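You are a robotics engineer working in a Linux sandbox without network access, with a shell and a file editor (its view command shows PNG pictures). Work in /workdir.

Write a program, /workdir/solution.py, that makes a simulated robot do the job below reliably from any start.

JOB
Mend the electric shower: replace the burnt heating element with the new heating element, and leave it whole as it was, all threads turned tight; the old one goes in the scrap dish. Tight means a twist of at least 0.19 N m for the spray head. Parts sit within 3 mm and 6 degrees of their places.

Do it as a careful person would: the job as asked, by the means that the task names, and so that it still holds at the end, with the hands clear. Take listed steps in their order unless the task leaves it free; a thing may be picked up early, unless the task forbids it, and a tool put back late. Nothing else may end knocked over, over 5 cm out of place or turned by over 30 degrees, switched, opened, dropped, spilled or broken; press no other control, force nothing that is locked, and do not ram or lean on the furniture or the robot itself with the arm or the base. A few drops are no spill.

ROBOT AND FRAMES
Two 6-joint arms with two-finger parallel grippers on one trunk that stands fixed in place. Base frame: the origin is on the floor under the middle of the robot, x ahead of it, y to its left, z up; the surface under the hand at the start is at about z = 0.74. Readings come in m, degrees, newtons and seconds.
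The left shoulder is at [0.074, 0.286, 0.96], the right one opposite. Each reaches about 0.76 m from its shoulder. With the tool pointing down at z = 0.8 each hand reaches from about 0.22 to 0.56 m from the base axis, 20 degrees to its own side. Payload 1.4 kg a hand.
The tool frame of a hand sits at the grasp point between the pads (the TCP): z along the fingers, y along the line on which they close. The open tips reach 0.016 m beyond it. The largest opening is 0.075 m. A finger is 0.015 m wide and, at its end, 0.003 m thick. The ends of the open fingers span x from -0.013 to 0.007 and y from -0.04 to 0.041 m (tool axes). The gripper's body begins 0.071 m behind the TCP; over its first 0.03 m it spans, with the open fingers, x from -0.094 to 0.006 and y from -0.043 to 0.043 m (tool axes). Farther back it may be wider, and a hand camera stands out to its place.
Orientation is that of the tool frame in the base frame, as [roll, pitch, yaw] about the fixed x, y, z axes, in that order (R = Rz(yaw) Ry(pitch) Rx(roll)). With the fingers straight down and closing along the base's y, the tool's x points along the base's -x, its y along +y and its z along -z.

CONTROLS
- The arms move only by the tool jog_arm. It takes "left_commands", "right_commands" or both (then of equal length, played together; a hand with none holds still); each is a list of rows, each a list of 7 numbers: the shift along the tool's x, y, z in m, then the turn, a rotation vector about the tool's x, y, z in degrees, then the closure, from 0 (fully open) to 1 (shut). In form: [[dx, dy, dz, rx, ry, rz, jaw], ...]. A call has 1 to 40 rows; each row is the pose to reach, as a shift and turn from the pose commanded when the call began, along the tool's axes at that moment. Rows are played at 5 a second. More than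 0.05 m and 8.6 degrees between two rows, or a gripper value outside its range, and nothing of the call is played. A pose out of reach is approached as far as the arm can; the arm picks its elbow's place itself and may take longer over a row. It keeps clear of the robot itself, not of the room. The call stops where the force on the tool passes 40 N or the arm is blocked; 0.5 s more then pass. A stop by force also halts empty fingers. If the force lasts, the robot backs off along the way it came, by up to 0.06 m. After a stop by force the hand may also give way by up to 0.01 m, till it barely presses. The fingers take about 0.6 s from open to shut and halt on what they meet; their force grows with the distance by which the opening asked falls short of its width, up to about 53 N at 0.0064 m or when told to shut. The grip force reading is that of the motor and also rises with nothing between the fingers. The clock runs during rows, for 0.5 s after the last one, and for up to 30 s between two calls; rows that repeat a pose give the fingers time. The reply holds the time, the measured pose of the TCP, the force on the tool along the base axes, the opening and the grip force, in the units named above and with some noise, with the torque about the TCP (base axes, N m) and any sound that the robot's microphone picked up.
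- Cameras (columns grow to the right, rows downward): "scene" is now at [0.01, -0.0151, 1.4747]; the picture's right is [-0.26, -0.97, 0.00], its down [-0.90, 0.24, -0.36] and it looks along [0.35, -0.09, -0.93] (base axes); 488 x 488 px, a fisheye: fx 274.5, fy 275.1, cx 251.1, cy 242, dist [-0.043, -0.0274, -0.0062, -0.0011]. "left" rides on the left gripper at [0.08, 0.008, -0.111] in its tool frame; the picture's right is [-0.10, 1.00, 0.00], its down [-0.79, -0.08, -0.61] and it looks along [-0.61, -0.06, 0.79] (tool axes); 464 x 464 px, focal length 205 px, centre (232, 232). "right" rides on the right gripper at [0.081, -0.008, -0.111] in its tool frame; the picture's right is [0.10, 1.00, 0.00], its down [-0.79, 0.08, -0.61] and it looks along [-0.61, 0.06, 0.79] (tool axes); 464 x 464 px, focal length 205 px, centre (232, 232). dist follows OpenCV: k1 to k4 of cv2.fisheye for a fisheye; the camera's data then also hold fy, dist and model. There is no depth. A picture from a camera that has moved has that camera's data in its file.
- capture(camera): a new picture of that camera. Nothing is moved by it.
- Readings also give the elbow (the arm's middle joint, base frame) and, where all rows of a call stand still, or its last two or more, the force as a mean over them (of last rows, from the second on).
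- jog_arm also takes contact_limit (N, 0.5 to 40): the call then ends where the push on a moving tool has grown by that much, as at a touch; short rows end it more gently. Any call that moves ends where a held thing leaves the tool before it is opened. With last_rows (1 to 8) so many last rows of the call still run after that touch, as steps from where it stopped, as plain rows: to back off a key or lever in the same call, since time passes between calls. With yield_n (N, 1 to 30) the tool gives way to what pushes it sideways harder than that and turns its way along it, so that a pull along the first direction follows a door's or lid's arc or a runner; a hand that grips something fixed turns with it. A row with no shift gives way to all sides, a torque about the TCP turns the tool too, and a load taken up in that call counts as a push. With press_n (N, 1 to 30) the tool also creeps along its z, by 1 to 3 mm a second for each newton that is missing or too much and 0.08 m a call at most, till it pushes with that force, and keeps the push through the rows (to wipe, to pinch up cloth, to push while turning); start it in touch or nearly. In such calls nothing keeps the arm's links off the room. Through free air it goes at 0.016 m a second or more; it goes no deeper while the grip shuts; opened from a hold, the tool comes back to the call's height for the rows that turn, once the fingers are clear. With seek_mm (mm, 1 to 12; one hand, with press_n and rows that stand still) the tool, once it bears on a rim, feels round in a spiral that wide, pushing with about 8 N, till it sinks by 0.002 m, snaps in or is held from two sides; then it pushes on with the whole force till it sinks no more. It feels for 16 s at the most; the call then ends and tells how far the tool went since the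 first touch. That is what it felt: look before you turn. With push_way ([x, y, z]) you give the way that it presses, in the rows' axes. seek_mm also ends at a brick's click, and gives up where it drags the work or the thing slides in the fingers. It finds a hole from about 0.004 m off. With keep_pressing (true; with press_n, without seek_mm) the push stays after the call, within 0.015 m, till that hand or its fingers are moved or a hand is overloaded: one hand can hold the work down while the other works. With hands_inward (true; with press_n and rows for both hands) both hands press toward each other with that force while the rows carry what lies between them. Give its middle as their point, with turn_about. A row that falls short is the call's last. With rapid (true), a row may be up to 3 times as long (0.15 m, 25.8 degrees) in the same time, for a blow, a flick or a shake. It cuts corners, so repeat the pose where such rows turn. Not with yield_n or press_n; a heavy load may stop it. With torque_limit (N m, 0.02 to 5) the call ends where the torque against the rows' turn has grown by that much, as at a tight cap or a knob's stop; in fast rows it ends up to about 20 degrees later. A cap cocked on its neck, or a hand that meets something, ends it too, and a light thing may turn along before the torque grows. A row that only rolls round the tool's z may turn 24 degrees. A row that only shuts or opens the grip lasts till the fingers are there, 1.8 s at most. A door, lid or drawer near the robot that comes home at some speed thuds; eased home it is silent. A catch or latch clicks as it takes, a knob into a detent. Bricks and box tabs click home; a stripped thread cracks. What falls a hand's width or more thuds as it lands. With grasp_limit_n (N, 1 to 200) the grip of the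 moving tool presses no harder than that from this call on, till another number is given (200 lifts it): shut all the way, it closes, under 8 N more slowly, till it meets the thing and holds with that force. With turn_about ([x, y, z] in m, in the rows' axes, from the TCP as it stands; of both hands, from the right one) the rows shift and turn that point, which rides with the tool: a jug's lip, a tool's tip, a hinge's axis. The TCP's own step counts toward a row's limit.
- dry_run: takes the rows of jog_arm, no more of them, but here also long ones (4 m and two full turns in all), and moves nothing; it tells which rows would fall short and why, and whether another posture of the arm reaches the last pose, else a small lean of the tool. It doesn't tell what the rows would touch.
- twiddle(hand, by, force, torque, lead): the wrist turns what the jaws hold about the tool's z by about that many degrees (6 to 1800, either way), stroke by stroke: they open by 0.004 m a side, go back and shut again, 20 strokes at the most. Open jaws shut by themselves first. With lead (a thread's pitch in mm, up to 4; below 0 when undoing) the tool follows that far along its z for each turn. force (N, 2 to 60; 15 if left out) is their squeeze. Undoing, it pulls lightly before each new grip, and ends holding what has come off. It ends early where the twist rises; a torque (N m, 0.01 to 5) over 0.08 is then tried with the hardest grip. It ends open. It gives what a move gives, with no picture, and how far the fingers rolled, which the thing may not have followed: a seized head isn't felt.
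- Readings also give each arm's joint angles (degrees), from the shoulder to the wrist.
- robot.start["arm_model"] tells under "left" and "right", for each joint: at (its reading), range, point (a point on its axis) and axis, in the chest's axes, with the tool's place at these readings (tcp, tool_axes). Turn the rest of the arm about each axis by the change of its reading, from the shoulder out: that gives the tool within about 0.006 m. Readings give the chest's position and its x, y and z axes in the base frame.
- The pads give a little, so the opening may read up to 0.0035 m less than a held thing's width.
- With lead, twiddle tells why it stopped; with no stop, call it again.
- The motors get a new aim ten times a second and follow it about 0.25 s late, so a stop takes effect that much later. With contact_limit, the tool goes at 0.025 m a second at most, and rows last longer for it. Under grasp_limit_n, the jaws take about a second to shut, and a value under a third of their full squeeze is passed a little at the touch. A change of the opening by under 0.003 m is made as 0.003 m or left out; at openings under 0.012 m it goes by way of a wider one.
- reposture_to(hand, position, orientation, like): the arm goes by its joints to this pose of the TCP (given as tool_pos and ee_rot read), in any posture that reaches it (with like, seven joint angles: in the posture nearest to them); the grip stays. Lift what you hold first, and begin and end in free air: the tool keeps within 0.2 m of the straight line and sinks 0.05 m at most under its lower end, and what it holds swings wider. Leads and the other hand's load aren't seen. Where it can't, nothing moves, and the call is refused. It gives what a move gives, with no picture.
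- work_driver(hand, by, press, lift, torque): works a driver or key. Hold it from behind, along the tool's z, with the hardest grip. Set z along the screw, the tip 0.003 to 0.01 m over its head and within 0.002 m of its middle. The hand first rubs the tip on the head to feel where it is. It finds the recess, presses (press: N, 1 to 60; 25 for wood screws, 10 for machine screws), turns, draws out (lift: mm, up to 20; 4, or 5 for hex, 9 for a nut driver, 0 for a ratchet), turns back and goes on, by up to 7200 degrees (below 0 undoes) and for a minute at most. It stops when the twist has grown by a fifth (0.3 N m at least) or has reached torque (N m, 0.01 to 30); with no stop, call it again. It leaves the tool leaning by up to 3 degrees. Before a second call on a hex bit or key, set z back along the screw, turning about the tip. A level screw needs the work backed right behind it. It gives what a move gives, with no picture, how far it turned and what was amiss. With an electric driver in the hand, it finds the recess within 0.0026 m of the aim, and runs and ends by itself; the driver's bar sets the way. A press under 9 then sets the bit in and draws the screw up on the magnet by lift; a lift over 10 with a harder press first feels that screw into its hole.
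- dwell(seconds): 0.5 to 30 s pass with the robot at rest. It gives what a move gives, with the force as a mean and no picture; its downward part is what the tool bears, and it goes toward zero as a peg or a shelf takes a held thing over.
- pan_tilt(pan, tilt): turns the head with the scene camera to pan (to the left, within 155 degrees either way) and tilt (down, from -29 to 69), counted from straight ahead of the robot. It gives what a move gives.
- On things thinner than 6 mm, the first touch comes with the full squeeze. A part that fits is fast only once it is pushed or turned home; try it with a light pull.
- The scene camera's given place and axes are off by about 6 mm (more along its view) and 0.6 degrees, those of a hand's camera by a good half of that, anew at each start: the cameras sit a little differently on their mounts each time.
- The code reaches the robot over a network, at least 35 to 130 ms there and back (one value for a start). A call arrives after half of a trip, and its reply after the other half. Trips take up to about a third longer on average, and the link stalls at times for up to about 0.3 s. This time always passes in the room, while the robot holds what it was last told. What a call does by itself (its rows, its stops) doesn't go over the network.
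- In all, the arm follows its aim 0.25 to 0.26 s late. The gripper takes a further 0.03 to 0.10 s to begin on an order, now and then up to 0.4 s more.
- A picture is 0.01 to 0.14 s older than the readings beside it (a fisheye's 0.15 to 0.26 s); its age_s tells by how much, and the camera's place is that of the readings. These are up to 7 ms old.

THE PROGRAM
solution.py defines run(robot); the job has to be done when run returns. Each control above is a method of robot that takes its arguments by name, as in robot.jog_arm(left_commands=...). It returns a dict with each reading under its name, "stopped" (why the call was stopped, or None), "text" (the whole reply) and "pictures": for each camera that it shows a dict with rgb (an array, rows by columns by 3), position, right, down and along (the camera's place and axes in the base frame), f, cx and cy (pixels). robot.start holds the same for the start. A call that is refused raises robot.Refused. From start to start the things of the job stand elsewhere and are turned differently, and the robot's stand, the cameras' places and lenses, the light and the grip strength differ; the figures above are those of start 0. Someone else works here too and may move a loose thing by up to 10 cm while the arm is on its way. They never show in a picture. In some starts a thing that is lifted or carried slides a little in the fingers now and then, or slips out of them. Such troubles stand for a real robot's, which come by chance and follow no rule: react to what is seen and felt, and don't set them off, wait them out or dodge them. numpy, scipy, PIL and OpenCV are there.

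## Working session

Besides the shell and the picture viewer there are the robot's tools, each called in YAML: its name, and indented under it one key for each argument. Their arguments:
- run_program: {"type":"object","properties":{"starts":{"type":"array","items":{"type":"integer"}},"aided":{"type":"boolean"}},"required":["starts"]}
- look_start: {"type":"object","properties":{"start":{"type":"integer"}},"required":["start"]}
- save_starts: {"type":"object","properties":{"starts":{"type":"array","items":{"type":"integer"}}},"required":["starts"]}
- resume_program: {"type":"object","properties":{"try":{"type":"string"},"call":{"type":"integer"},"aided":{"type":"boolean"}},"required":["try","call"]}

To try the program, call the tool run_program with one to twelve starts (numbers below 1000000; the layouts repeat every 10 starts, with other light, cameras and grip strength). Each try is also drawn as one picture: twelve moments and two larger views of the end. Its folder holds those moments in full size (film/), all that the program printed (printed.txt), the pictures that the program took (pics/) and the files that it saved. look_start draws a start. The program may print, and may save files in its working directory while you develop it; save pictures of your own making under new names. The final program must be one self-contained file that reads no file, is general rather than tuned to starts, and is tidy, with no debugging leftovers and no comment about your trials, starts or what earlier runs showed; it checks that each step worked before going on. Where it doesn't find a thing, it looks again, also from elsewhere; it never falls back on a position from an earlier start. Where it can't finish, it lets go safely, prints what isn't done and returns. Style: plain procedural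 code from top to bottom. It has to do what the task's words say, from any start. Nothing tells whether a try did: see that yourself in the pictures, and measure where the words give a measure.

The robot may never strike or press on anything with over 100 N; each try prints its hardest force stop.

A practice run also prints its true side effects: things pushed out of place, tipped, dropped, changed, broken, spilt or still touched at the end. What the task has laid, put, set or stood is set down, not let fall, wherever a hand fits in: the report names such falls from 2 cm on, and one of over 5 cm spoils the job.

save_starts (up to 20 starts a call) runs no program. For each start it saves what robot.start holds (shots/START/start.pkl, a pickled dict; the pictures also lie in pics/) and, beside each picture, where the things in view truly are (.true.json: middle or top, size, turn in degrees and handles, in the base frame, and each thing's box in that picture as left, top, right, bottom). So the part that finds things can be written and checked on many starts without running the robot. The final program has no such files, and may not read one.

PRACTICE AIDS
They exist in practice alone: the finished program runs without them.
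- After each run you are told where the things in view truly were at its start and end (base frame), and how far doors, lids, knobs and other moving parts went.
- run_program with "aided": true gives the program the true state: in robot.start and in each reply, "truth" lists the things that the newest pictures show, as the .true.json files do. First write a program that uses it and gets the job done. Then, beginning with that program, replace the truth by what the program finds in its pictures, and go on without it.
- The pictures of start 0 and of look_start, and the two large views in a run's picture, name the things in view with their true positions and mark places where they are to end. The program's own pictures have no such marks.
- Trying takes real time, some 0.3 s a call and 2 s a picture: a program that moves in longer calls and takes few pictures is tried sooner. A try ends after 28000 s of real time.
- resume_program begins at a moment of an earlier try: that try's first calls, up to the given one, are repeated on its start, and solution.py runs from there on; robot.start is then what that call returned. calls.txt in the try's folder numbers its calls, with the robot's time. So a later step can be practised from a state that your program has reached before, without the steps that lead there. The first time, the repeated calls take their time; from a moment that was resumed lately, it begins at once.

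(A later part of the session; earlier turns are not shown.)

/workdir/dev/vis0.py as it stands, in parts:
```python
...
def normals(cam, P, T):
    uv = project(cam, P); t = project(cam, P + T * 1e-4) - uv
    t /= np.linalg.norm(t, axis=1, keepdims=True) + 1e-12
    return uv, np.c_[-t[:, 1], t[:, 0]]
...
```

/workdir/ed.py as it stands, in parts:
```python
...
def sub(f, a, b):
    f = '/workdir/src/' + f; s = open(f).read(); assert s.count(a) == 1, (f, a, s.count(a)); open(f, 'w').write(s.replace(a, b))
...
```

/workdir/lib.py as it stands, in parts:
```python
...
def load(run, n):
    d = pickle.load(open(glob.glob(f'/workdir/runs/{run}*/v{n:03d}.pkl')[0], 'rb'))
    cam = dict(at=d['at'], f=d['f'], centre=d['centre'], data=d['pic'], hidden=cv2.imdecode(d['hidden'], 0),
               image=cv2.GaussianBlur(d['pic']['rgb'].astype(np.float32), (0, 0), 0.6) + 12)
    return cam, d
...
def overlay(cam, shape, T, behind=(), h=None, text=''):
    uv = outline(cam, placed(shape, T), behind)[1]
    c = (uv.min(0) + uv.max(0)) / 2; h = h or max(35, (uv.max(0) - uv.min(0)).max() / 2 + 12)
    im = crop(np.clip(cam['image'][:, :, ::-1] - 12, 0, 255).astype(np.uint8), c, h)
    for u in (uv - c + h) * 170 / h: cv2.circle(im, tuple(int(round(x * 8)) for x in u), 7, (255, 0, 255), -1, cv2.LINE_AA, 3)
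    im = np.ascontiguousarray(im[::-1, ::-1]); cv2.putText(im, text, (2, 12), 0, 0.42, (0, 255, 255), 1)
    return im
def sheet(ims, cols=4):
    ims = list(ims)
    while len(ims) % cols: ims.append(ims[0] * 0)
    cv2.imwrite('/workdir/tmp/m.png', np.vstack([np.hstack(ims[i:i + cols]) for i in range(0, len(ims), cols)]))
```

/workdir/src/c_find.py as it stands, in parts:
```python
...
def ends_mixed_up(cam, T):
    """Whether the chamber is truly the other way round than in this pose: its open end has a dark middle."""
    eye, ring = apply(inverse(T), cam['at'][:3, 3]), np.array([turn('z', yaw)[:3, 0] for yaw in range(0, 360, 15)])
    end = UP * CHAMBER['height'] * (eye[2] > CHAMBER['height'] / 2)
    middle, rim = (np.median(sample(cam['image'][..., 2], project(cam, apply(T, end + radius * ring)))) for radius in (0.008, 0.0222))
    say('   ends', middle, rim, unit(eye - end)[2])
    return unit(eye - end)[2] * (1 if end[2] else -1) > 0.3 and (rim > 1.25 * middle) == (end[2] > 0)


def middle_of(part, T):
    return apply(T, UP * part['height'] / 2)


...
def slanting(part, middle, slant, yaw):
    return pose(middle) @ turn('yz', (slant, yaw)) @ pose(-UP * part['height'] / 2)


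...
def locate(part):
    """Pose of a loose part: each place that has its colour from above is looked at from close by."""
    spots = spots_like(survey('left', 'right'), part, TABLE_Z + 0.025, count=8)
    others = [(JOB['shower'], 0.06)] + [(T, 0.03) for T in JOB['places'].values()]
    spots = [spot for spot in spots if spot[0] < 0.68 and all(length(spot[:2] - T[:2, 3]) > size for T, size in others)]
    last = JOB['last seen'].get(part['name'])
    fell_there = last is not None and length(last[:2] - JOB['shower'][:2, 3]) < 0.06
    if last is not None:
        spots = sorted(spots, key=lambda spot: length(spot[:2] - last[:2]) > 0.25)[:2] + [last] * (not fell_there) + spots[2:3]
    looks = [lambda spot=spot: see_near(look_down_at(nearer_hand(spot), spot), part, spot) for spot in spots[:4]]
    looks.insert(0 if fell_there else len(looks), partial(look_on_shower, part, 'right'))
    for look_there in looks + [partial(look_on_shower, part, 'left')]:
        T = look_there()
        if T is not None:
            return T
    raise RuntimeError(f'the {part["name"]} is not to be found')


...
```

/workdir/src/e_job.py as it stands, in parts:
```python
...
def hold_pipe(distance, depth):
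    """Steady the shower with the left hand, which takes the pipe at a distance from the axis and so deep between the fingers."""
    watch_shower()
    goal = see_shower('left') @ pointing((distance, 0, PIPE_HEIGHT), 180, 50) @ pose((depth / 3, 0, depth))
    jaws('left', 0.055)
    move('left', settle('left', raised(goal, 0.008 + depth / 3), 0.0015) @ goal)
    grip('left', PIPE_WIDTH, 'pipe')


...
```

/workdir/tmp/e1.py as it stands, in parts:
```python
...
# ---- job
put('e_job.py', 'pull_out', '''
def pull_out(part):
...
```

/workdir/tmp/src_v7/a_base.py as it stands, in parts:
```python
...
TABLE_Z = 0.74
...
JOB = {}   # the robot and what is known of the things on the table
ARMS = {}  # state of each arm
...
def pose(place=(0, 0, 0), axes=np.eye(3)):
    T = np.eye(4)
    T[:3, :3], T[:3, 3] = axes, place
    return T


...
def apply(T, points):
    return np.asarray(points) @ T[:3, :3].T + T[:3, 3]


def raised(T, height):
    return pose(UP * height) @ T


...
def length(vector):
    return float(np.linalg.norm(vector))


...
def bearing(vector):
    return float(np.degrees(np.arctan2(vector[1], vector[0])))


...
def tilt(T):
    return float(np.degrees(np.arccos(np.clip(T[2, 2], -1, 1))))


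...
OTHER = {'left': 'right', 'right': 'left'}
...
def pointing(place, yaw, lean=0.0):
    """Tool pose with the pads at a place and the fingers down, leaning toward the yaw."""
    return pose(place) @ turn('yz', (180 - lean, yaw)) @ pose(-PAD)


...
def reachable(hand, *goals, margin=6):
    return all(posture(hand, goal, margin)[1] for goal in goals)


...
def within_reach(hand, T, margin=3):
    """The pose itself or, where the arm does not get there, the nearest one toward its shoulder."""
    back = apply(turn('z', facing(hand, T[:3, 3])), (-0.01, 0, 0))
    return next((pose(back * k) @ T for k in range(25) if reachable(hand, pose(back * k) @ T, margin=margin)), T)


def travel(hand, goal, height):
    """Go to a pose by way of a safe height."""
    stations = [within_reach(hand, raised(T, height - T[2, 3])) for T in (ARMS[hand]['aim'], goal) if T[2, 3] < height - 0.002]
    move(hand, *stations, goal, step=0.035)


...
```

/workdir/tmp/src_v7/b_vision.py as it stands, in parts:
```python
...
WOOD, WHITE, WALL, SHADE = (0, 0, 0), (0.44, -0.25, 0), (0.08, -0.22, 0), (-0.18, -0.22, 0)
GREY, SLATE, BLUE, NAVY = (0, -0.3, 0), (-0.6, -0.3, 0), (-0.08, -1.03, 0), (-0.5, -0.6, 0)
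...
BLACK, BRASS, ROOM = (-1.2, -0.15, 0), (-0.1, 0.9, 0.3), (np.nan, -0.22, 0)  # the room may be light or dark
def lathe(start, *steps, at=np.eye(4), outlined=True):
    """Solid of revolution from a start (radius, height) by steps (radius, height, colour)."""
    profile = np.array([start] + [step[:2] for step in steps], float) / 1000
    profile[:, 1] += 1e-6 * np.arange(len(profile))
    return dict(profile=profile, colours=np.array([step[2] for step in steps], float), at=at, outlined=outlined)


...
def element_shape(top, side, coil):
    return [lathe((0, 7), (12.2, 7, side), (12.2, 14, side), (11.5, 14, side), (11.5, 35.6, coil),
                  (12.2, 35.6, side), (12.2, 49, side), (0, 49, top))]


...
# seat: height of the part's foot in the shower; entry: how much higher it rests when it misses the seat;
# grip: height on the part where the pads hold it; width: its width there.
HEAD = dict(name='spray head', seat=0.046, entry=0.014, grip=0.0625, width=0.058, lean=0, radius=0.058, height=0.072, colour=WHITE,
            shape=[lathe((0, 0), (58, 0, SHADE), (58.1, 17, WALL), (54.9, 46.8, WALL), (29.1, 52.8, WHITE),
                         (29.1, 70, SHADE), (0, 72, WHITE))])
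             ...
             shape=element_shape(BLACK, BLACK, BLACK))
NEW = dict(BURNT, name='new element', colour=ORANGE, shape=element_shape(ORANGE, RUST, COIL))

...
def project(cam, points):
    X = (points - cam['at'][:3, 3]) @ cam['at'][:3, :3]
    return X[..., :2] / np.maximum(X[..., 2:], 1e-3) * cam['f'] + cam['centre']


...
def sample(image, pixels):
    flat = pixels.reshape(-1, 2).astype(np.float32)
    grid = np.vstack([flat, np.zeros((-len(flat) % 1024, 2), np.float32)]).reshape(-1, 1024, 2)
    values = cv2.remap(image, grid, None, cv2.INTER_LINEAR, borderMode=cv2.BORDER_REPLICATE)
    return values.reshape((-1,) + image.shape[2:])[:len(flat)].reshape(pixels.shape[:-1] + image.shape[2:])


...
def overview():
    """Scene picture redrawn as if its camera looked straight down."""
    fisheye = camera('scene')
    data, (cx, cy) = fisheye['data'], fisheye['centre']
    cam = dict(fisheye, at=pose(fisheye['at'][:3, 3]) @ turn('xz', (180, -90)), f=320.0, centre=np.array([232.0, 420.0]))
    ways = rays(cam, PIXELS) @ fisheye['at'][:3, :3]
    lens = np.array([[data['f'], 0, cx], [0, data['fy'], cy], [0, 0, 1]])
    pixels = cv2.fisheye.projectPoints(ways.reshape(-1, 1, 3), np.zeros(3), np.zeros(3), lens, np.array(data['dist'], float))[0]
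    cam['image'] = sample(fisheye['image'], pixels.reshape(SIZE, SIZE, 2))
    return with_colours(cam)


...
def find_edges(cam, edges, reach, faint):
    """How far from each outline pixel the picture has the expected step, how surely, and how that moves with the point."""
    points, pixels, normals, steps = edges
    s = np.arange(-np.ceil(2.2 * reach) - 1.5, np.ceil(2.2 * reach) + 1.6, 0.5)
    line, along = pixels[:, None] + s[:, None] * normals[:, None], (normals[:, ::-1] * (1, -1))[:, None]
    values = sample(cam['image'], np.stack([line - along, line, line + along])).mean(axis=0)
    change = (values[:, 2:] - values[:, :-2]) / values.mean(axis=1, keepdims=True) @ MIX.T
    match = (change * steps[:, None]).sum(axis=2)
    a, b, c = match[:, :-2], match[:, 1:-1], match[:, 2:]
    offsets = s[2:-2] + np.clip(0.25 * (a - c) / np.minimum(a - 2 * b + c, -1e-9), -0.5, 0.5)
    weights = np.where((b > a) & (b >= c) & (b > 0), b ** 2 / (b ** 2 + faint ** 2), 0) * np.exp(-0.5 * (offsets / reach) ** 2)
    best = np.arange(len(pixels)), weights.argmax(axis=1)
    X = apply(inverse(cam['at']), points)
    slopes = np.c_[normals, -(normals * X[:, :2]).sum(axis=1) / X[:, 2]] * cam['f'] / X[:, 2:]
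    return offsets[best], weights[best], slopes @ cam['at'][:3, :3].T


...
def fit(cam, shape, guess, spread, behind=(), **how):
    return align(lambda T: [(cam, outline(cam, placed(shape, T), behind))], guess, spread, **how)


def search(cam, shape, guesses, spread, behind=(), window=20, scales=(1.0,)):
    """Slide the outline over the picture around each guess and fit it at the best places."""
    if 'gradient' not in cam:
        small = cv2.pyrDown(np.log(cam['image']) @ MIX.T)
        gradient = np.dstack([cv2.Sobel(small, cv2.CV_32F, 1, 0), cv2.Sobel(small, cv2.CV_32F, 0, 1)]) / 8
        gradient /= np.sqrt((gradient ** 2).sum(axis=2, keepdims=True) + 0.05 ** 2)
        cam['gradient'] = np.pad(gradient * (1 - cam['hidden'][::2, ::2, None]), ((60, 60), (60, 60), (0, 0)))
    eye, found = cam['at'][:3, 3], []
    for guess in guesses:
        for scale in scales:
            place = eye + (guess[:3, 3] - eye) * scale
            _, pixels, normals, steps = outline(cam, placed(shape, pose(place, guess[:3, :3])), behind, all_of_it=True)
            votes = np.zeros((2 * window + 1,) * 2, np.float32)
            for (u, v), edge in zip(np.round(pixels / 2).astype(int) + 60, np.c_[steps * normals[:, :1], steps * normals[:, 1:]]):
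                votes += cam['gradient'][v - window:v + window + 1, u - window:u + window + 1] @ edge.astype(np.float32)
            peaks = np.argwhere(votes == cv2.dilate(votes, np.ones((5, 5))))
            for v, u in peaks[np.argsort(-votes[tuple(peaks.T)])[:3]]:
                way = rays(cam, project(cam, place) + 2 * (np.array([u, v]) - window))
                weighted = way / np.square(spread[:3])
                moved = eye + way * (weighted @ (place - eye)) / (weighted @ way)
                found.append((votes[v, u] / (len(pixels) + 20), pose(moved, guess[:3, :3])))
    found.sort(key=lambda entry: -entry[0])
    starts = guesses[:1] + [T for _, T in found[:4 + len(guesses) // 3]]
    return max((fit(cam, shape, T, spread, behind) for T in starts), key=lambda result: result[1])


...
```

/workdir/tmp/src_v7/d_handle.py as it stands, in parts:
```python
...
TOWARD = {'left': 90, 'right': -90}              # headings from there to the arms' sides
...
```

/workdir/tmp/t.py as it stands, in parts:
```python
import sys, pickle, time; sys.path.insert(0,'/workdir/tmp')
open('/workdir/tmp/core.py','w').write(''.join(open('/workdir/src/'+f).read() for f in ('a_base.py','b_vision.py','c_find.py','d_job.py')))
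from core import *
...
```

```bash
cd /workdir && python3 - <<'EOF'
from ed import *
sub('a_base.py',"""    stations = [within_reach(hand, raised(T, height - T[2, 3])) for T in (ARMS[hand]['aim'], goal) if T[2, 3] < height - 0.002]
""","""    stations = [within_reach(hand, raised(T, height - T[2, 3]))
                for T in (ARMS[hand]['aim'], goal) if T[2, 3] < height - 0.002]
""")
s=open('src/b_vision.py').read()
a=s.index("HEAD = dict("); b=s.index("NEW = dict(")
s=s[:a]+'''HEAD = dict(name='spray head', radius=0.058, height=0.072, colour=WHITE,
            seat=0.046, entry=0.014, grip=0.0625, width=0.058, lean=0,
            shape=[lathe((0, 0), (58, 0, SHADE), (58.1, 17, WALL), (54.9, 46.8, WALL), (29.1, 52.8, WHITE),
                         (29.1, 70, SHADE), (0, 72, WHITE))])
BAFFLE = dict(name='baffle plate', radius=0.040, height=0.025, colour=GREY,
              seat=0.075, entry=0.005, grip=0.020, width=0.022, lean=10,
              shape=[lathe((0, 6), (40, 6, SLATE), (40, 9, GREY), (10.9, 9.4, GREY), (10.9, 25, SLATE), (0, 25, GREY))])
CHAMBER = dict(name='heating chamber', radius=0.025, height=0.056, colour=BLUE,
               seat=0.025, entry=0.0043, grip=0.042, width=0.049, lean=10,
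               shape=[lathe((0, 0), (24, 0, NAVY), (24, 53, NAVY), (25, 53, NAVY), (25, 56, NAVY), (0, 56, BLUE))])
BURNT = dict(name='burnt element', radius=0.0122, height=0.049, colour=BLACK,
             seat=0.026, entry=0.0055, grip=0.0425, width=0.0245, lean=10,
             shape=element_shape(BLACK, BLACK, BLACK))
'''+s[b:]
s=s.replace("# grip: height on the part where the pads hold it; width: its width there.","# grip: height on the part where the pads hold it; width: its width there; lean: that of the fingers on it.")
open('src/b_vision.py','w').write(s)
sub('b_vision.py',"""    pixels = cv2.fisheye.projectPoints(ways.reshape(-1, 1, 3), np.zeros(3), np.zeros(3), lens, np.array(data['dist'], float))[0]
""","""    distortion = np.array(data['dist'], float)
    pixels = cv2.fisheye.projectPoints(ways.reshape(-1, 1, 3), np.zeros(3), np.zeros(3), lens, distortion)[0]
""")
sub('b_vision.py',"""    weights = np.where((b > a) & (b >= c) & (b > 0), b ** 2 / (b ** 2 + faint ** 2), 0) * np.exp(-0.5 * (offsets / reach) ** 2)
""","""    peaks = (b > a) & (b >= c) & (b > 0)
    weights = peaks * b ** 2 / (b ** 2 + faint ** 2) * np.exp(-0.5 * (offsets / reach) ** 2)
""")
sub('b_vision.py',"""            for (u, v), edge in zip(np.round(pixels / 2).astype(int) + 60, np.c_[steps * normals[:, :1], steps * normals[:, 1:]]):
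                votes += cam['gradient'][v - window:v + window + 1, u - window:u + window + 1] @ edge.astype(np.float32)
""","""            edges = np.c_[steps * normals[:, :1], steps * normals[:, 1:]].astype(np.float32)
            for (u, v), edge in zip(np.round(pixels / 2).astype(int) + 60, edges):
                votes += cam['gradient'][v - window:v + window + 1, u - window:u + window + 1] @ edge
""")
sub('c_find.py',"""    middle, rim = (np.median(sample(cam['image'][..., 2], project(cam, apply(T, end + radius * ring)))) for radius in (0.008, 0.0222))
""","""    middle, rim = (np.median(sample(cam['image'][..., 2], project(cam, apply(T, end + radius * ring))))
                   for radius in (0.008, 0.0222))
""")
sub('c_find.py',"""        spots = sorted(spots, key=lambda spot: length(spot[:2] - last[:2]) > 0.25)[:2] + [last] * (not fell_there) + spots[2:3]
""","""        near_first = sorted(spots, key=lambda spot: length(spot[:2] - last[:2]) > 0.25)
        spots = near_first[:2] + [last] * (not fell_there) + near_first[2:3]
""")
sub('e_job.py','''"""Steady the shower with the left hand, which takes the pipe at a distance from the axis and so deep between the fingers."""''','''"""Steady the shower: the left hand takes the pipe at a distance from the axis and so deep between the fingers."""''')
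EOF
python3 mk.py final; awk 'length>125' solution.py | wc -l; mkdir -p tmp/src_v8; cp src/*.py tmp/src_v8/; cp solution.py tmp/final_v8.py; python3 -c "import solution; print(len(solution.STEPS))"; rm -rf __pycache__
```

```text
0
16
```

run_program:
  starts: [100,101,102,103,104,105,106,107,108,109]

```text
start 100: the program ran to its end; ended at 596 s after 418 calls; force stops 0; side effects: none; picture: runs/057_start100/film.png
truly, at the start (base frame, m): electric shower middle [0.537, -0.132, 0.77], turned -80.0 degrees; new heating element middle [0.512, -0.335, 0.771], turned -67.0 degrees; spray head middle [0.54, -0.15, 0.822], turned -80.0 degrees; scrap dish top [0.483, 0.173, 0.744], turned -76.0 degrees; card holder middle [0.512, -0.335, 0.747], turned -67.0 degrees; scrap dish middle [0.483, 0.173, 0.752], turned -76.0 degrees
truly, at the end (base frame, m): electric shower middle [0.53, -0.136, 0.77], turned -80.0 degrees; spray head middle [0.533, -0.154, 0.822], turned -9.0 degrees; burnt heating element middle [0.476, 0.172, 0.757], turned -46.0 degrees; scrap dish top [0.483, 0.173, 0.744], turned -76.0 degrees; card holder middle [0.509, -0.334, 0.747], turned -67.0 degrees; scrap dish middle [0.483, 0.173, 0.752], turned -76.0 degrees
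truly, parts that move: kitchen light switch slides from 0 (shut) to 4 (open) mm: -0 at the start, -0 to -0 on the way, -0 at the end
The shower is mended.

start 101: the program ran to its end; ended at 574 s after 376 calls; force stops 0; side effects: none; picture: runs/057_start101/film.png
truly, at the start (base frame, m): electric shower middle [0.499, -0.131, 0.77], turned -97.0 degrees; new heating element middle [0.526, -0.285, 0.752], turned -91.0 degrees; spray head middle [0.497, -0.148, 0.822], turned -97.0 degrees; scrap dish top [0.508, 0.172, 0.744], turned -88.0 degrees; card holder middle [0.457, -0.311, 0.747], turned -88.0 degrees; scrap dish middle [0.508, 0.172, 0.752], turned -88.0 degrees
truly, at the end (base frame, m): electric shower middle [0.495, -0.132, 0.77], turned -97.0 degrees; spray head middle [0.493, -0.15, 0.822], turned -25.0 degrees; burnt heating element middle [0.517, 0.186, 0.757], turned -44.0 degrees; scrap dish top [0.508, 0.172, 0.744], turned -88.0 degrees; card holder middle [0.457, -0.311, 0.747], turned -88.0 degrees; scrap dish middle [0.508, 0.172, 0.752], turned -88.0 degrees
The shower is mended.

start 102: the program ran to its end; ended at 571 s after 382 calls; force stops 0; side effects: none; picture: runs/057_start102/film.png
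truly, at the start (base frame, m): electric shower middle [0.514, -0.123, 0.77], turned -72.0 degrees; new heating element middle [0.494, -0.371, 0.771], turned -103.0 degrees; spray head middle [0.52, -0.14, 0.822], turned -72.0 degrees; scrap dish top [0.525, 0.112, 0.744], turned -111.0 degrees; card holder middle [0.494, -0.371, 0.747], turned -103.0 degrees; scrap dish middle [0.525, 0.112, 0.752], turned -111.0 degrees
truly, at the end (base frame, m): electric shower middle [0.508, -0.126, 0.77], turned -72.0 degrees; spray head middle [0.514, -0.143, 0.822], turned 4.0 degrees; burnt heating element middle [0.528, 0.116, 0.757], turned -47.0 degrees; scrap dish top [0.525, 0.112, 0.744], turned -111.0 degrees; card holder middle [0.491, -0.371, 0.747], turned -103.0 degrees; scrap dish middle [0.525, 0.112, 0.752], turned -111.0 degrees
truly, parts that move: kitchen light switch slides from 0 (shut) to 4 (open) mm: -0 at the start, -0 to -0 on the way, -0 at the end
The shower is mended.

start 103: the program ran to its end; ended at 610 s after 419 calls; force stops 0; side effects: none; picture: runs/057_start103/film.png
truly, at the start (base frame, m): electric shower middle [0.504, -0.083, 0.77], turned -94.0 degrees; new heating element middle [0.464, -0.263, 0.771], turned -89.0 degrees; spray head middle [0.503, -0.101, 0.822], turned -94.0 degrees; scrap dish top [0.486, 0.239, 0.744], turned -64.0 degrees; card holder middle [0.464, -0.263, 0.747], turned -89.0 degrees; scrap dish middle [0.486, 0.239, 0.752], turned -64.0 degrees
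truly, at the end (base frame, m): electric shower middle [0.494, -0.084, 0.77], turned -93.0 degrees; spray head middle [0.493, -0.102, 0.822], turned -21.0 degrees; burnt heating element middle [0.49, 0.247, 0.757], turned -39.0 degrees; scrap dish top [0.486, 0.239, 0.744], turned -64.0 degrees; card holder middle [0.459, -0.263, 0.747], turned -89.0 degrees; scrap dish middle [0.486, 0.239, 0.752], turned -64.0 degrees
truly, parts that move: kitchen light switch slides from 0 (shut) to 4 (open) mm: -0 at the start, -0 to -0 on the way, -0 at the end
Trouble in the step "put the shower back": a move was stopped: stopped in row 5 (right hand): the held thing left the tool; the commanded pose is now the measured one
The shower is mended.

start 104: the program ran to its end; ended at 629 s after 445 calls; force stops 0; side effects: none; picture: runs/057_start104/film.png
truly, at the start (base frame, m): electric shower middle [0.518, -0.066, 0.77], turned -108.0 degrees; new heating element middle [0.417, -0.336, 0.752], turned 77.0 degrees; spray head middle [0.513, -0.083, 0.822], turned -108.0 degrees; scrap dish top [0.476, 0.182, 0.744], turned -101.0 degrees; card holder middle [0.51, -0.271, 0.747], turned -104.0 degrees; scrap dish middle [0.476, 0.182, 0.752], turned -101.0 degrees
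truly, at the end (base frame, m): electric shower middle [0.511, -0.068, 0.77], turned -107.0 degrees; spray head middle [0.506, -0.085, 0.822], turned -20.0 degrees; burnt heating element middle [0.469, 0.177, 0.757], turned -41.0 degrees; scrap dish top [0.476, 0.182, 0.744], turned -101.0 degrees; scrap dish middle [0.476, 0.182, 0.752], turned -101.0 degrees; card holder middle [0.51, -0.271, 0.747], turned -104.0 degrees
truly, parts that move: kitchen light switch slides from 0 (shut) to 4 (open) mm: -0 at the start, -0 to -0 on the way, -0 at the end
Trouble in the step "put on the spray head": the spray head is not where it was
The shower is mended.

start 105: the program ran to its end; ended at 315 s after 199 calls; force stops 0; side effects: none; picture: runs/057_start105/film.png
truly, at the start (base frame, m): electric shower middle [0.493, -0.101, 0.77], turned -110.0 degrees; new heating element middle [0.497, -0.357, 0.771], turned -100.0 degrees; spray head middle [0.487, -0.117, 0.822], turned -110.0 degrees; scrap dish top [0.505, 0.119, 0.744], turned -93.0 degrees; card holder middle [0.497, -0.357, 0.747], turned -100.0 degrees; scrap dish middle [0.505, 0.119, 0.752], turned -93.0 degrees
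truly, at the end (base frame, m): electric shower middle [0.385, -0.032, 0.77], turned -75.0 degrees; baffle plate middle [0.389, -0.053, 0.83], turned -78.0 degrees; new heating element middle [0.497, -0.357, 0.771], turned -100.0 degrees; heating chamber middle [0.39, -0.05, 0.793], turned -75.0 degrees; spray head middle [0.313, -0.229, 0.786], turned -56.0 degrees; scrap dish top [0.505, 0.119, 0.744], turned -93.0 degrees; card holder middle [0.497, -0.357, 0.747], turned -100.0 degrees; scrap dish middle [0.505, 0.119, 0.752], turned -93.0 degrees
Trouble in the step "take off the spray head": a move was stopped: stopped in row 10 (right hand): the held thing left the tool; the commanded pose is now the measured one
Trouble in the step "take off the spray head": the spray head is not to be found
Trouble in the step "take off the spray head": the spray head is not to be found
Trouble in the step "take off the spray head": the spray head is not to be found
Not done: take off the spray head, take off the baffle plate, take off the heating chamber, pull out the burnt element, lay the burnt element in the dish, fit the new element, fit the heating chamber, fit the baffle plate, put on the spray head, screw the spray head tight, put the shower back, take the hands away

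start 106: the program ran to its end; ended at 642 s after 429 calls; force stops 0; side effects: none; picture: runs/057_start106/film.png
truly, at the start (base frame, m): electric shower middle [0.502, 0.048, 0.77], turned -88.0 degrees; new heating element middle [0.549, -0.174, 0.752], turned 57.0 degrees; spray head middle [0.502, 0.031, 0.822], turned -88.0 degrees; scrap dish top [0.475, 0.285, 0.744], turned -84.0 degrees; scrap dish middle [0.475, 0.285, 0.752], turned -84.0 degrees; card holder middle [0.443, -0.194, 0.747], turned -93.0 degrees
truly, at the end (base frame, m): electric shower middle [0.497, 0.046, 0.77], turned -87.0 degrees; spray head middle [0.498, 0.029, 0.822], turned -14.0 degrees; burnt heating element middle [0.462, 0.283, 0.757], turned -93.0 degrees; scrap dish top [0.475, 0.285, 0.744], turned -84.0 degrees; scrap dish middle [0.475, 0.285, 0.752], turned -84.0 degrees; card holder middle [0.443, -0.194, 0.747], turned -93.0 degrees
truly, parts that move: kitchen light switch slides from 0 (shut) to 4 (open) mm: -0 at the start, -0 to -0 on the way, -0 at the end
The shower is mended.

start 107: the program ran to its end; ended at 547 s after 382 calls; force stops 0; side effects: none; picture: runs/057_start107/film.png
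truly, at the start (base frame, m): electric shower middle [0.508, -0.085, 0.77], turned -103.0 degrees; new heating element middle [0.488, -0.265, 0.771], turned -115.0 degrees; spray head middle [0.505, -0.102, 0.822], turned -103.0 degrees; scrap dish top [0.482, 0.206, 0.744], turned -78.0 degrees; card holder middle [0.488, -0.265, 0.747], turned -115.0 degrees; scrap dish middle [0.482, 0.206, 0.752], turned -78.0 degrees
truly, at the end (base frame, m): electric shower middle [0.501, -0.088, 0.77], turned -102.0 degrees; spray head middle [0.498, -0.106, 0.822], turned -27.0 degrees; burnt heating element middle [0.471, 0.196, 0.757], turned -41.0 degrees; scrap dish top [0.482, 0.206, 0.744], turned -78.0 degrees; card holder middle [0.485, -0.265, 0.747], turned -115.0 degrees; scrap dish middle [0.482, 0.206, 0.752], turned -78.0 degrees
truly, parts that move: kitchen light switch slides from 0 (shut) to 4 (open) mm: -0 at the start, -0 to -0 on the way, -0 at the end
The shower is mended.

start 108: the program ran to its end; ended at 751 s after 496 calls; force stops 0; side effects: none; picture: runs/057_start108/film.png
truly, at the start (base frame, m): electric shower middle [0.503, -0.029, 0.77], turned -105.0 degrees; new heating element middle [0.361, -0.157, 0.752], turned -30.0 degrees; spray head middle [0.498, -0.047, 0.822], turned -105.0 degrees; scrap dish top [0.479, 0.195, 0.744], turned -90.0 degrees; scrap dish middle [0.479, 0.195, 0.752], turned -90.0 degrees; card holder middle [0.501, -0.256, 0.747], turned -87.0 degrees
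truly, at the end (base frame, m): electric shower middle [0.494, -0.031, 0.77], turned -104.0 degrees; spray head middle [0.49, -0.048, 0.822], turned -30.0 degrees; burnt heating element middle [0.477, 0.191, 0.757], turned -40.0 degrees; scrap dish top [0.479, 0.195, 0.744], turned -90.0 degrees; card holder middle [0.501, -0.256, 0.747], turned -87.0 degrees; scrap dish middle [0.479, 0.195, 0.752], turned -90.0 degrees
truly, parts that move: kitchen light switch slides from 0 (shut) to 4 (open) mm: -0 at the start, -0 to -0 on the way, -0 at the end
Trouble in the step "take off the heating chamber": the heating chamber has slipped out of the fingers
Trouble in the step "fit the new element": the fingers missed the new element
The shower is mended.

start 109: the program ran to its end; ended at 549 s after 372 calls; force stops 0; side effects: none; picture: runs/057_start109/film.png
truly, at the start (base frame, m): electric shower middle [0.513, -0.078, 0.77], turned -102.0 degrees; new heating element middle [0.473, -0.317, 0.771], turned -67.0 degrees; spray head middle [0.509, -0.095, 0.822], turned -102.0 degrees; scrap dish top [0.505, 0.179, 0.744], turned -69.0 degrees; card holder middle [0.473, -0.317, 0.747], turned -67.0 degrees; scrap dish middle [0.505, 0.179, 0.752], turned -69.0 degrees
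truly, at the end (base frame, m): electric shower middle [0.511, -0.083, 0.77], turned -100.0 degrees; spray head middle [0.508, -0.101, 0.822], turned -23.0 degrees; burnt heating element middle [0.509, 0.195, 0.757], turned -47.0 degrees; scrap dish top [0.505, 0.179, 0.744], turned -69.0 degrees; card holder middle [0.471, -0.317, 0.747], turned -67.0 degrees; scrap dish middle [0.505, 0.179, 0.752], turned -69.0 degrees
truly, parts that move: kitchen light switch slides from 0 (shut) to 4 (open) mm: -0 at the start, -0 to -0 on the way, -0 at the end
The shower is mended.
```

```bash
cd /workdir && ls runs/057_start105 runs/057_start105/pics | head -70 | tr '\n' ' '; sed -n 85,112p runs/057_start105/calls.txt | cut -c1-160
```

```text
runs/057_start105: calls.txt film film.png pics printed.txt solution.py  runs/057_start105/pics: 000_left.json 000_left.png 000_right.json 000_right.png 000_scene.json 000_scene.png 005_left.json 005_left.png 007_left.json 007_left.png 009_right.json 009_right.png 011_right.json 011_right.png 012_scene.json 012_scene.png 014_right.json 014_right.png 017_right.json 017_right.png 019_right.json 019_right.png 022_right.json 022_right.png 025_right.json 025_right.png 035_right.json 035_right.png 039_left.json 039_left.png 042_left.json 042_left.png 044_left.json 044_left.png 048_left.json 048_left.png 058_right.json 058_right.png 124_scene.json 124_scene.png 128_right.json 128_right.png 134_left.json 134_left.png 139_right.json 139_right.png 144_right.json 144_right.png 148_right.json 148_right.png 154_left.json 154_left.png 162_scene.json 162_scene.png 166_right.json 166_right.png 170_right.json 170_right.png 175_right.json 175_right.png 179_right.json 85 150.0 s jog_arm
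86 153.2 s jog_arm
87 154.7 s jog_arm
88 158.3 s jog_arm
89 160.2 s jog_arm
90 163.3 s jog_arm
91 164.1 s jog_arm
92 165.1 s jog_arm
93 166.1 s jog_arm
94 167.3 s jog_arm
95 168.2 s jog_arm
96 169.0 s reposture_to
97 171.2 s jog_arm
98 174.8 s jog_arm
99 176.8 s jog_arm
100 176.9 s capture
101 178.5 s jog_arm
102 178.6 s dry_run
103 180.8 s jog_arm
104 180.9 s capture
105 183.7 s jog_arm
106 184.7 s jog_arm
107 184.9 s dry_run
108 187.9 s jog_arm
109 188.0 s capture
110 191.5 s jog_arm
111 192.3 s jog_arm
112 192.5 s dry_run
```

View /workdir/runs/057_start105/film.png

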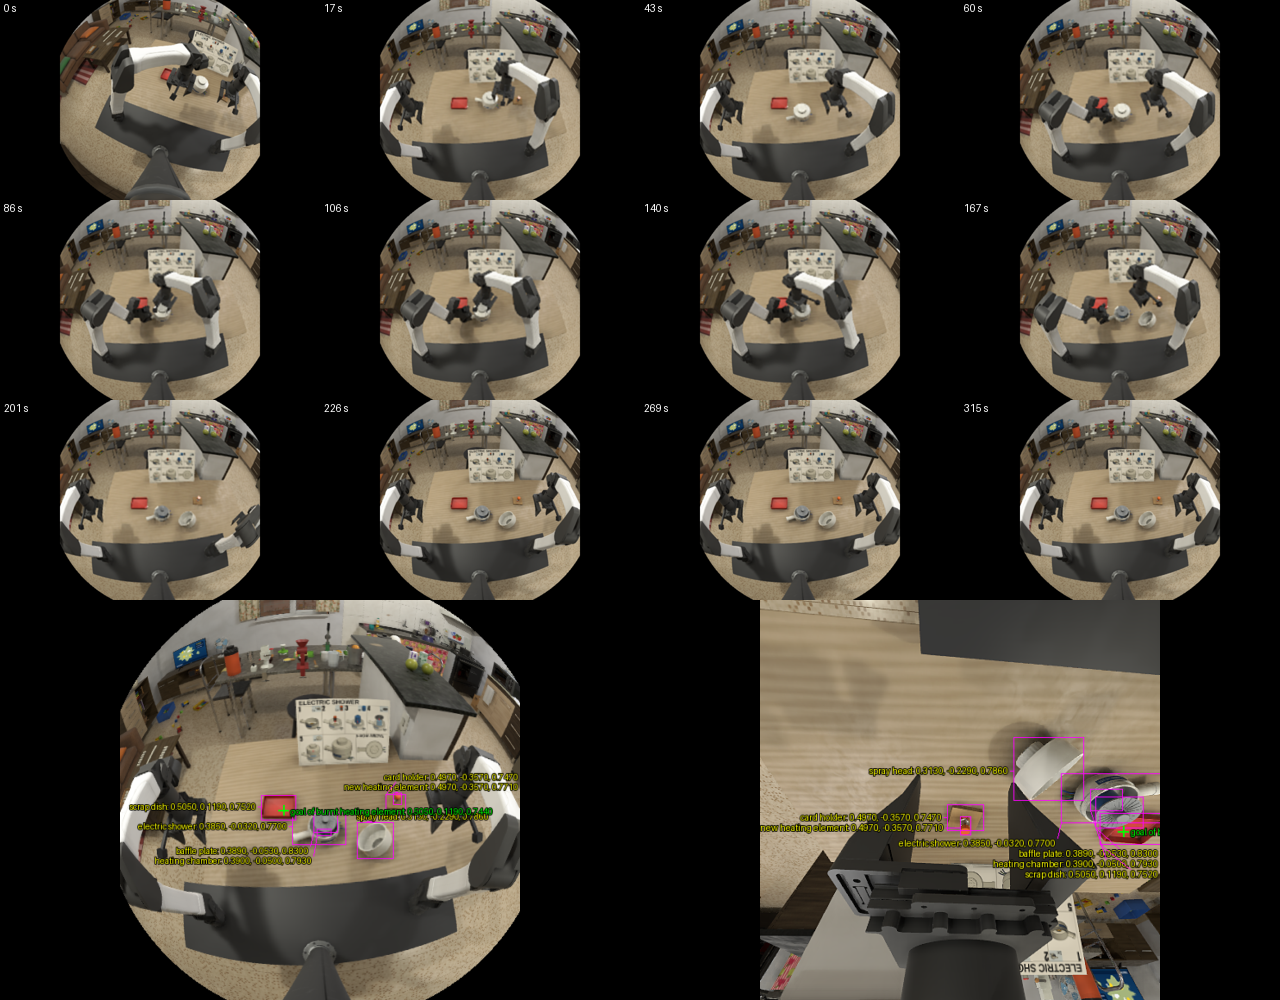

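```bash
cd /workdir && python3 - <<'EOF'
import cv2,numpy as np
p='/workdir/runs/057_start105/pics/'
ims=[cv2.imread(p+n+'.png')[::-1,::-1] for n in ('128_right','139_right','148_right')]
cv2.imwrite('/workdir/tmp/m.png',np.hstack(ims))
EOF
cat runs/057_start105/pics/128_right.json | head -c 600
```

```text
{"position": [0.2461, -0.2675, 0.9729], "right": [-0.3482, 0.9372, -0.0235], "down": [0.559, 0.2277, 0.7973], "along": [0.7526, 0.2645, -0.6031], "f": 205.1, "cx": 232.0, "cy": 232.0, "age_s": 0.052}
```

View /workdir/tmp/m.png

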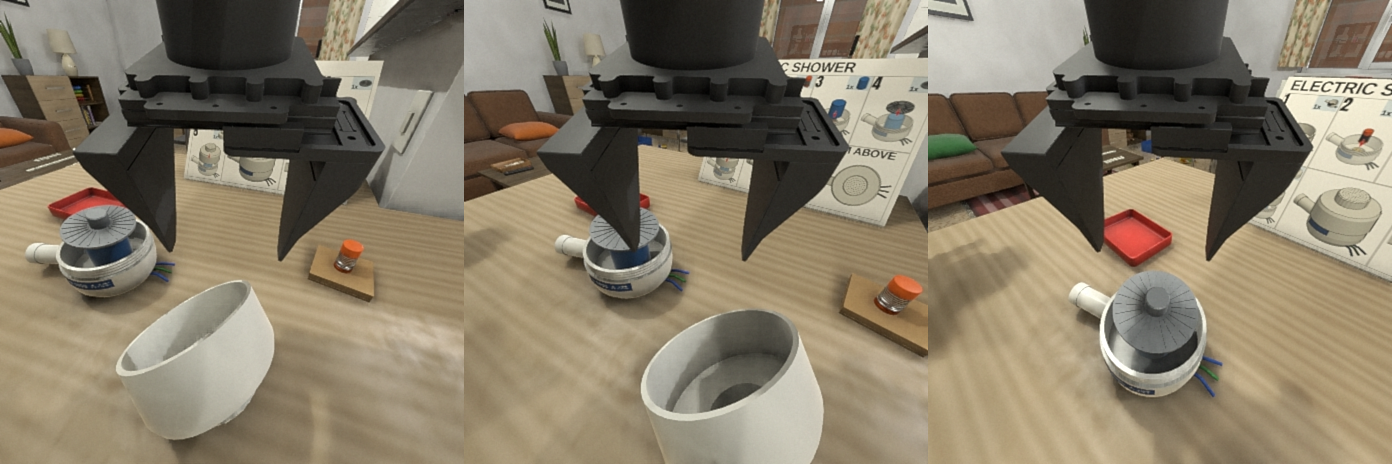

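```bash
cd /workdir && cat > tmp/t3.py <<'EOF'
from lib import *
import json
s=pickle.load(open('/workdir/runs/056_start65/state_5.pkl','rb')); ARMS.update(s['arms']); JOB.update(s['job'])
print(np.degrees(ARMS['right']['limits']).T)
for h in OTHER: ARMS[h]['offset']=np.zeros(6)
for z in (0.17,0.20,0.24):
  for x in (0.39,0.45,0.51):
    out=[]
    for h,y in (('right',0),('right',-0.03),('left',0.055),('left',0.025)):
        out.append(max([L for L in range(40,135,3) if reachable(h,pointing((x,y,TABLE_Z+z),TOWARD[OTHER[h]],L),pointing((x,y,TABLE_Z+z),TOWARD[OTHER[h]],L)@pose((0,0,-0.06)),margin=5)],default=None))
    print(z,x,out)
def cam_of(n):
    p='/workdir/runs/057_start105/pics/'+n; d=json.load(open(p+'.json'))
    return dict(at=pose(d['position'],Rotation.from_matrix(np.array([d['right'],d['down'],d['along']]).T).as_matrix()),f=d['f'],centre=np.array([231.5,231.5]),hidden=np.zeros((464,464),np.uint8),image=cv2.GaussianBlur(cv2.imread(p+'.png')[:,:,::-1].astype(np.float32),(0,0),0.6)+12)
shape=[lathe((0,44),(50,44,SLATE),(52,20,SHADE),(54.3,20,SHADE),(54.3,0,SHADE),(58,0,WHITE),(58.1, 17, WALL), (54.9, 46.8, WALL), (29.1, 52.8, WHITE),(29.1, 70, SHADE), (0, 72, WHITE))]
ims=[]
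for n in ('128_right','139_right'):
    cam=cam_of(n)
    g=[slanting(HEAD,(0.313,-0.229,0.786),139,yaw) for yaw in range(0,360,20)]
    T,sh=search(cam,shape,g,(30,30,30,10,10,10),window=24,scales=(0.9,1,1.1))
    T,sh=fit(cam,shape,T,(30,30,30,10,10,10))
    print(sh,tilt(T),bearing(T[:3,2]),middle_of(HEAD,T)*1000)
    ims+=[cv2.resize(overlay(cam,shape,T),(600,600))]
sheet(ims,2)
EOF
python3 - < tmp/t3.py
```

```text
[[-148.  -88.    2.  -88.    2. -118.]
 [ 173.  118.  175.   88.  178.  118.]]
0.17 0.39 [88, 85, 82, 88]
0.17 0.45 [91, 85, 82, 85]
0.17 0.51 [91, 85, 82, 85]
0.2 0.39 [91, 85, 82, 88]
0.2 0.45 [91, 85, 82, 85]
0.2 0.51 [91, 85, 82, 85]
0.24 0.39 [91, 85, 82, 88]
0.24 0.45 [91, 85, 82, 85]
0.24 0.51 [91, 85, 82, 85]
0.6026305972948756 135.80453304176356 -117.09919421346703 [ 311.4 -227.   787.3]
0.5776632225712118 135.90049682783334 -117.06378861093637 [ 312.5 -226.7  787.7]
```

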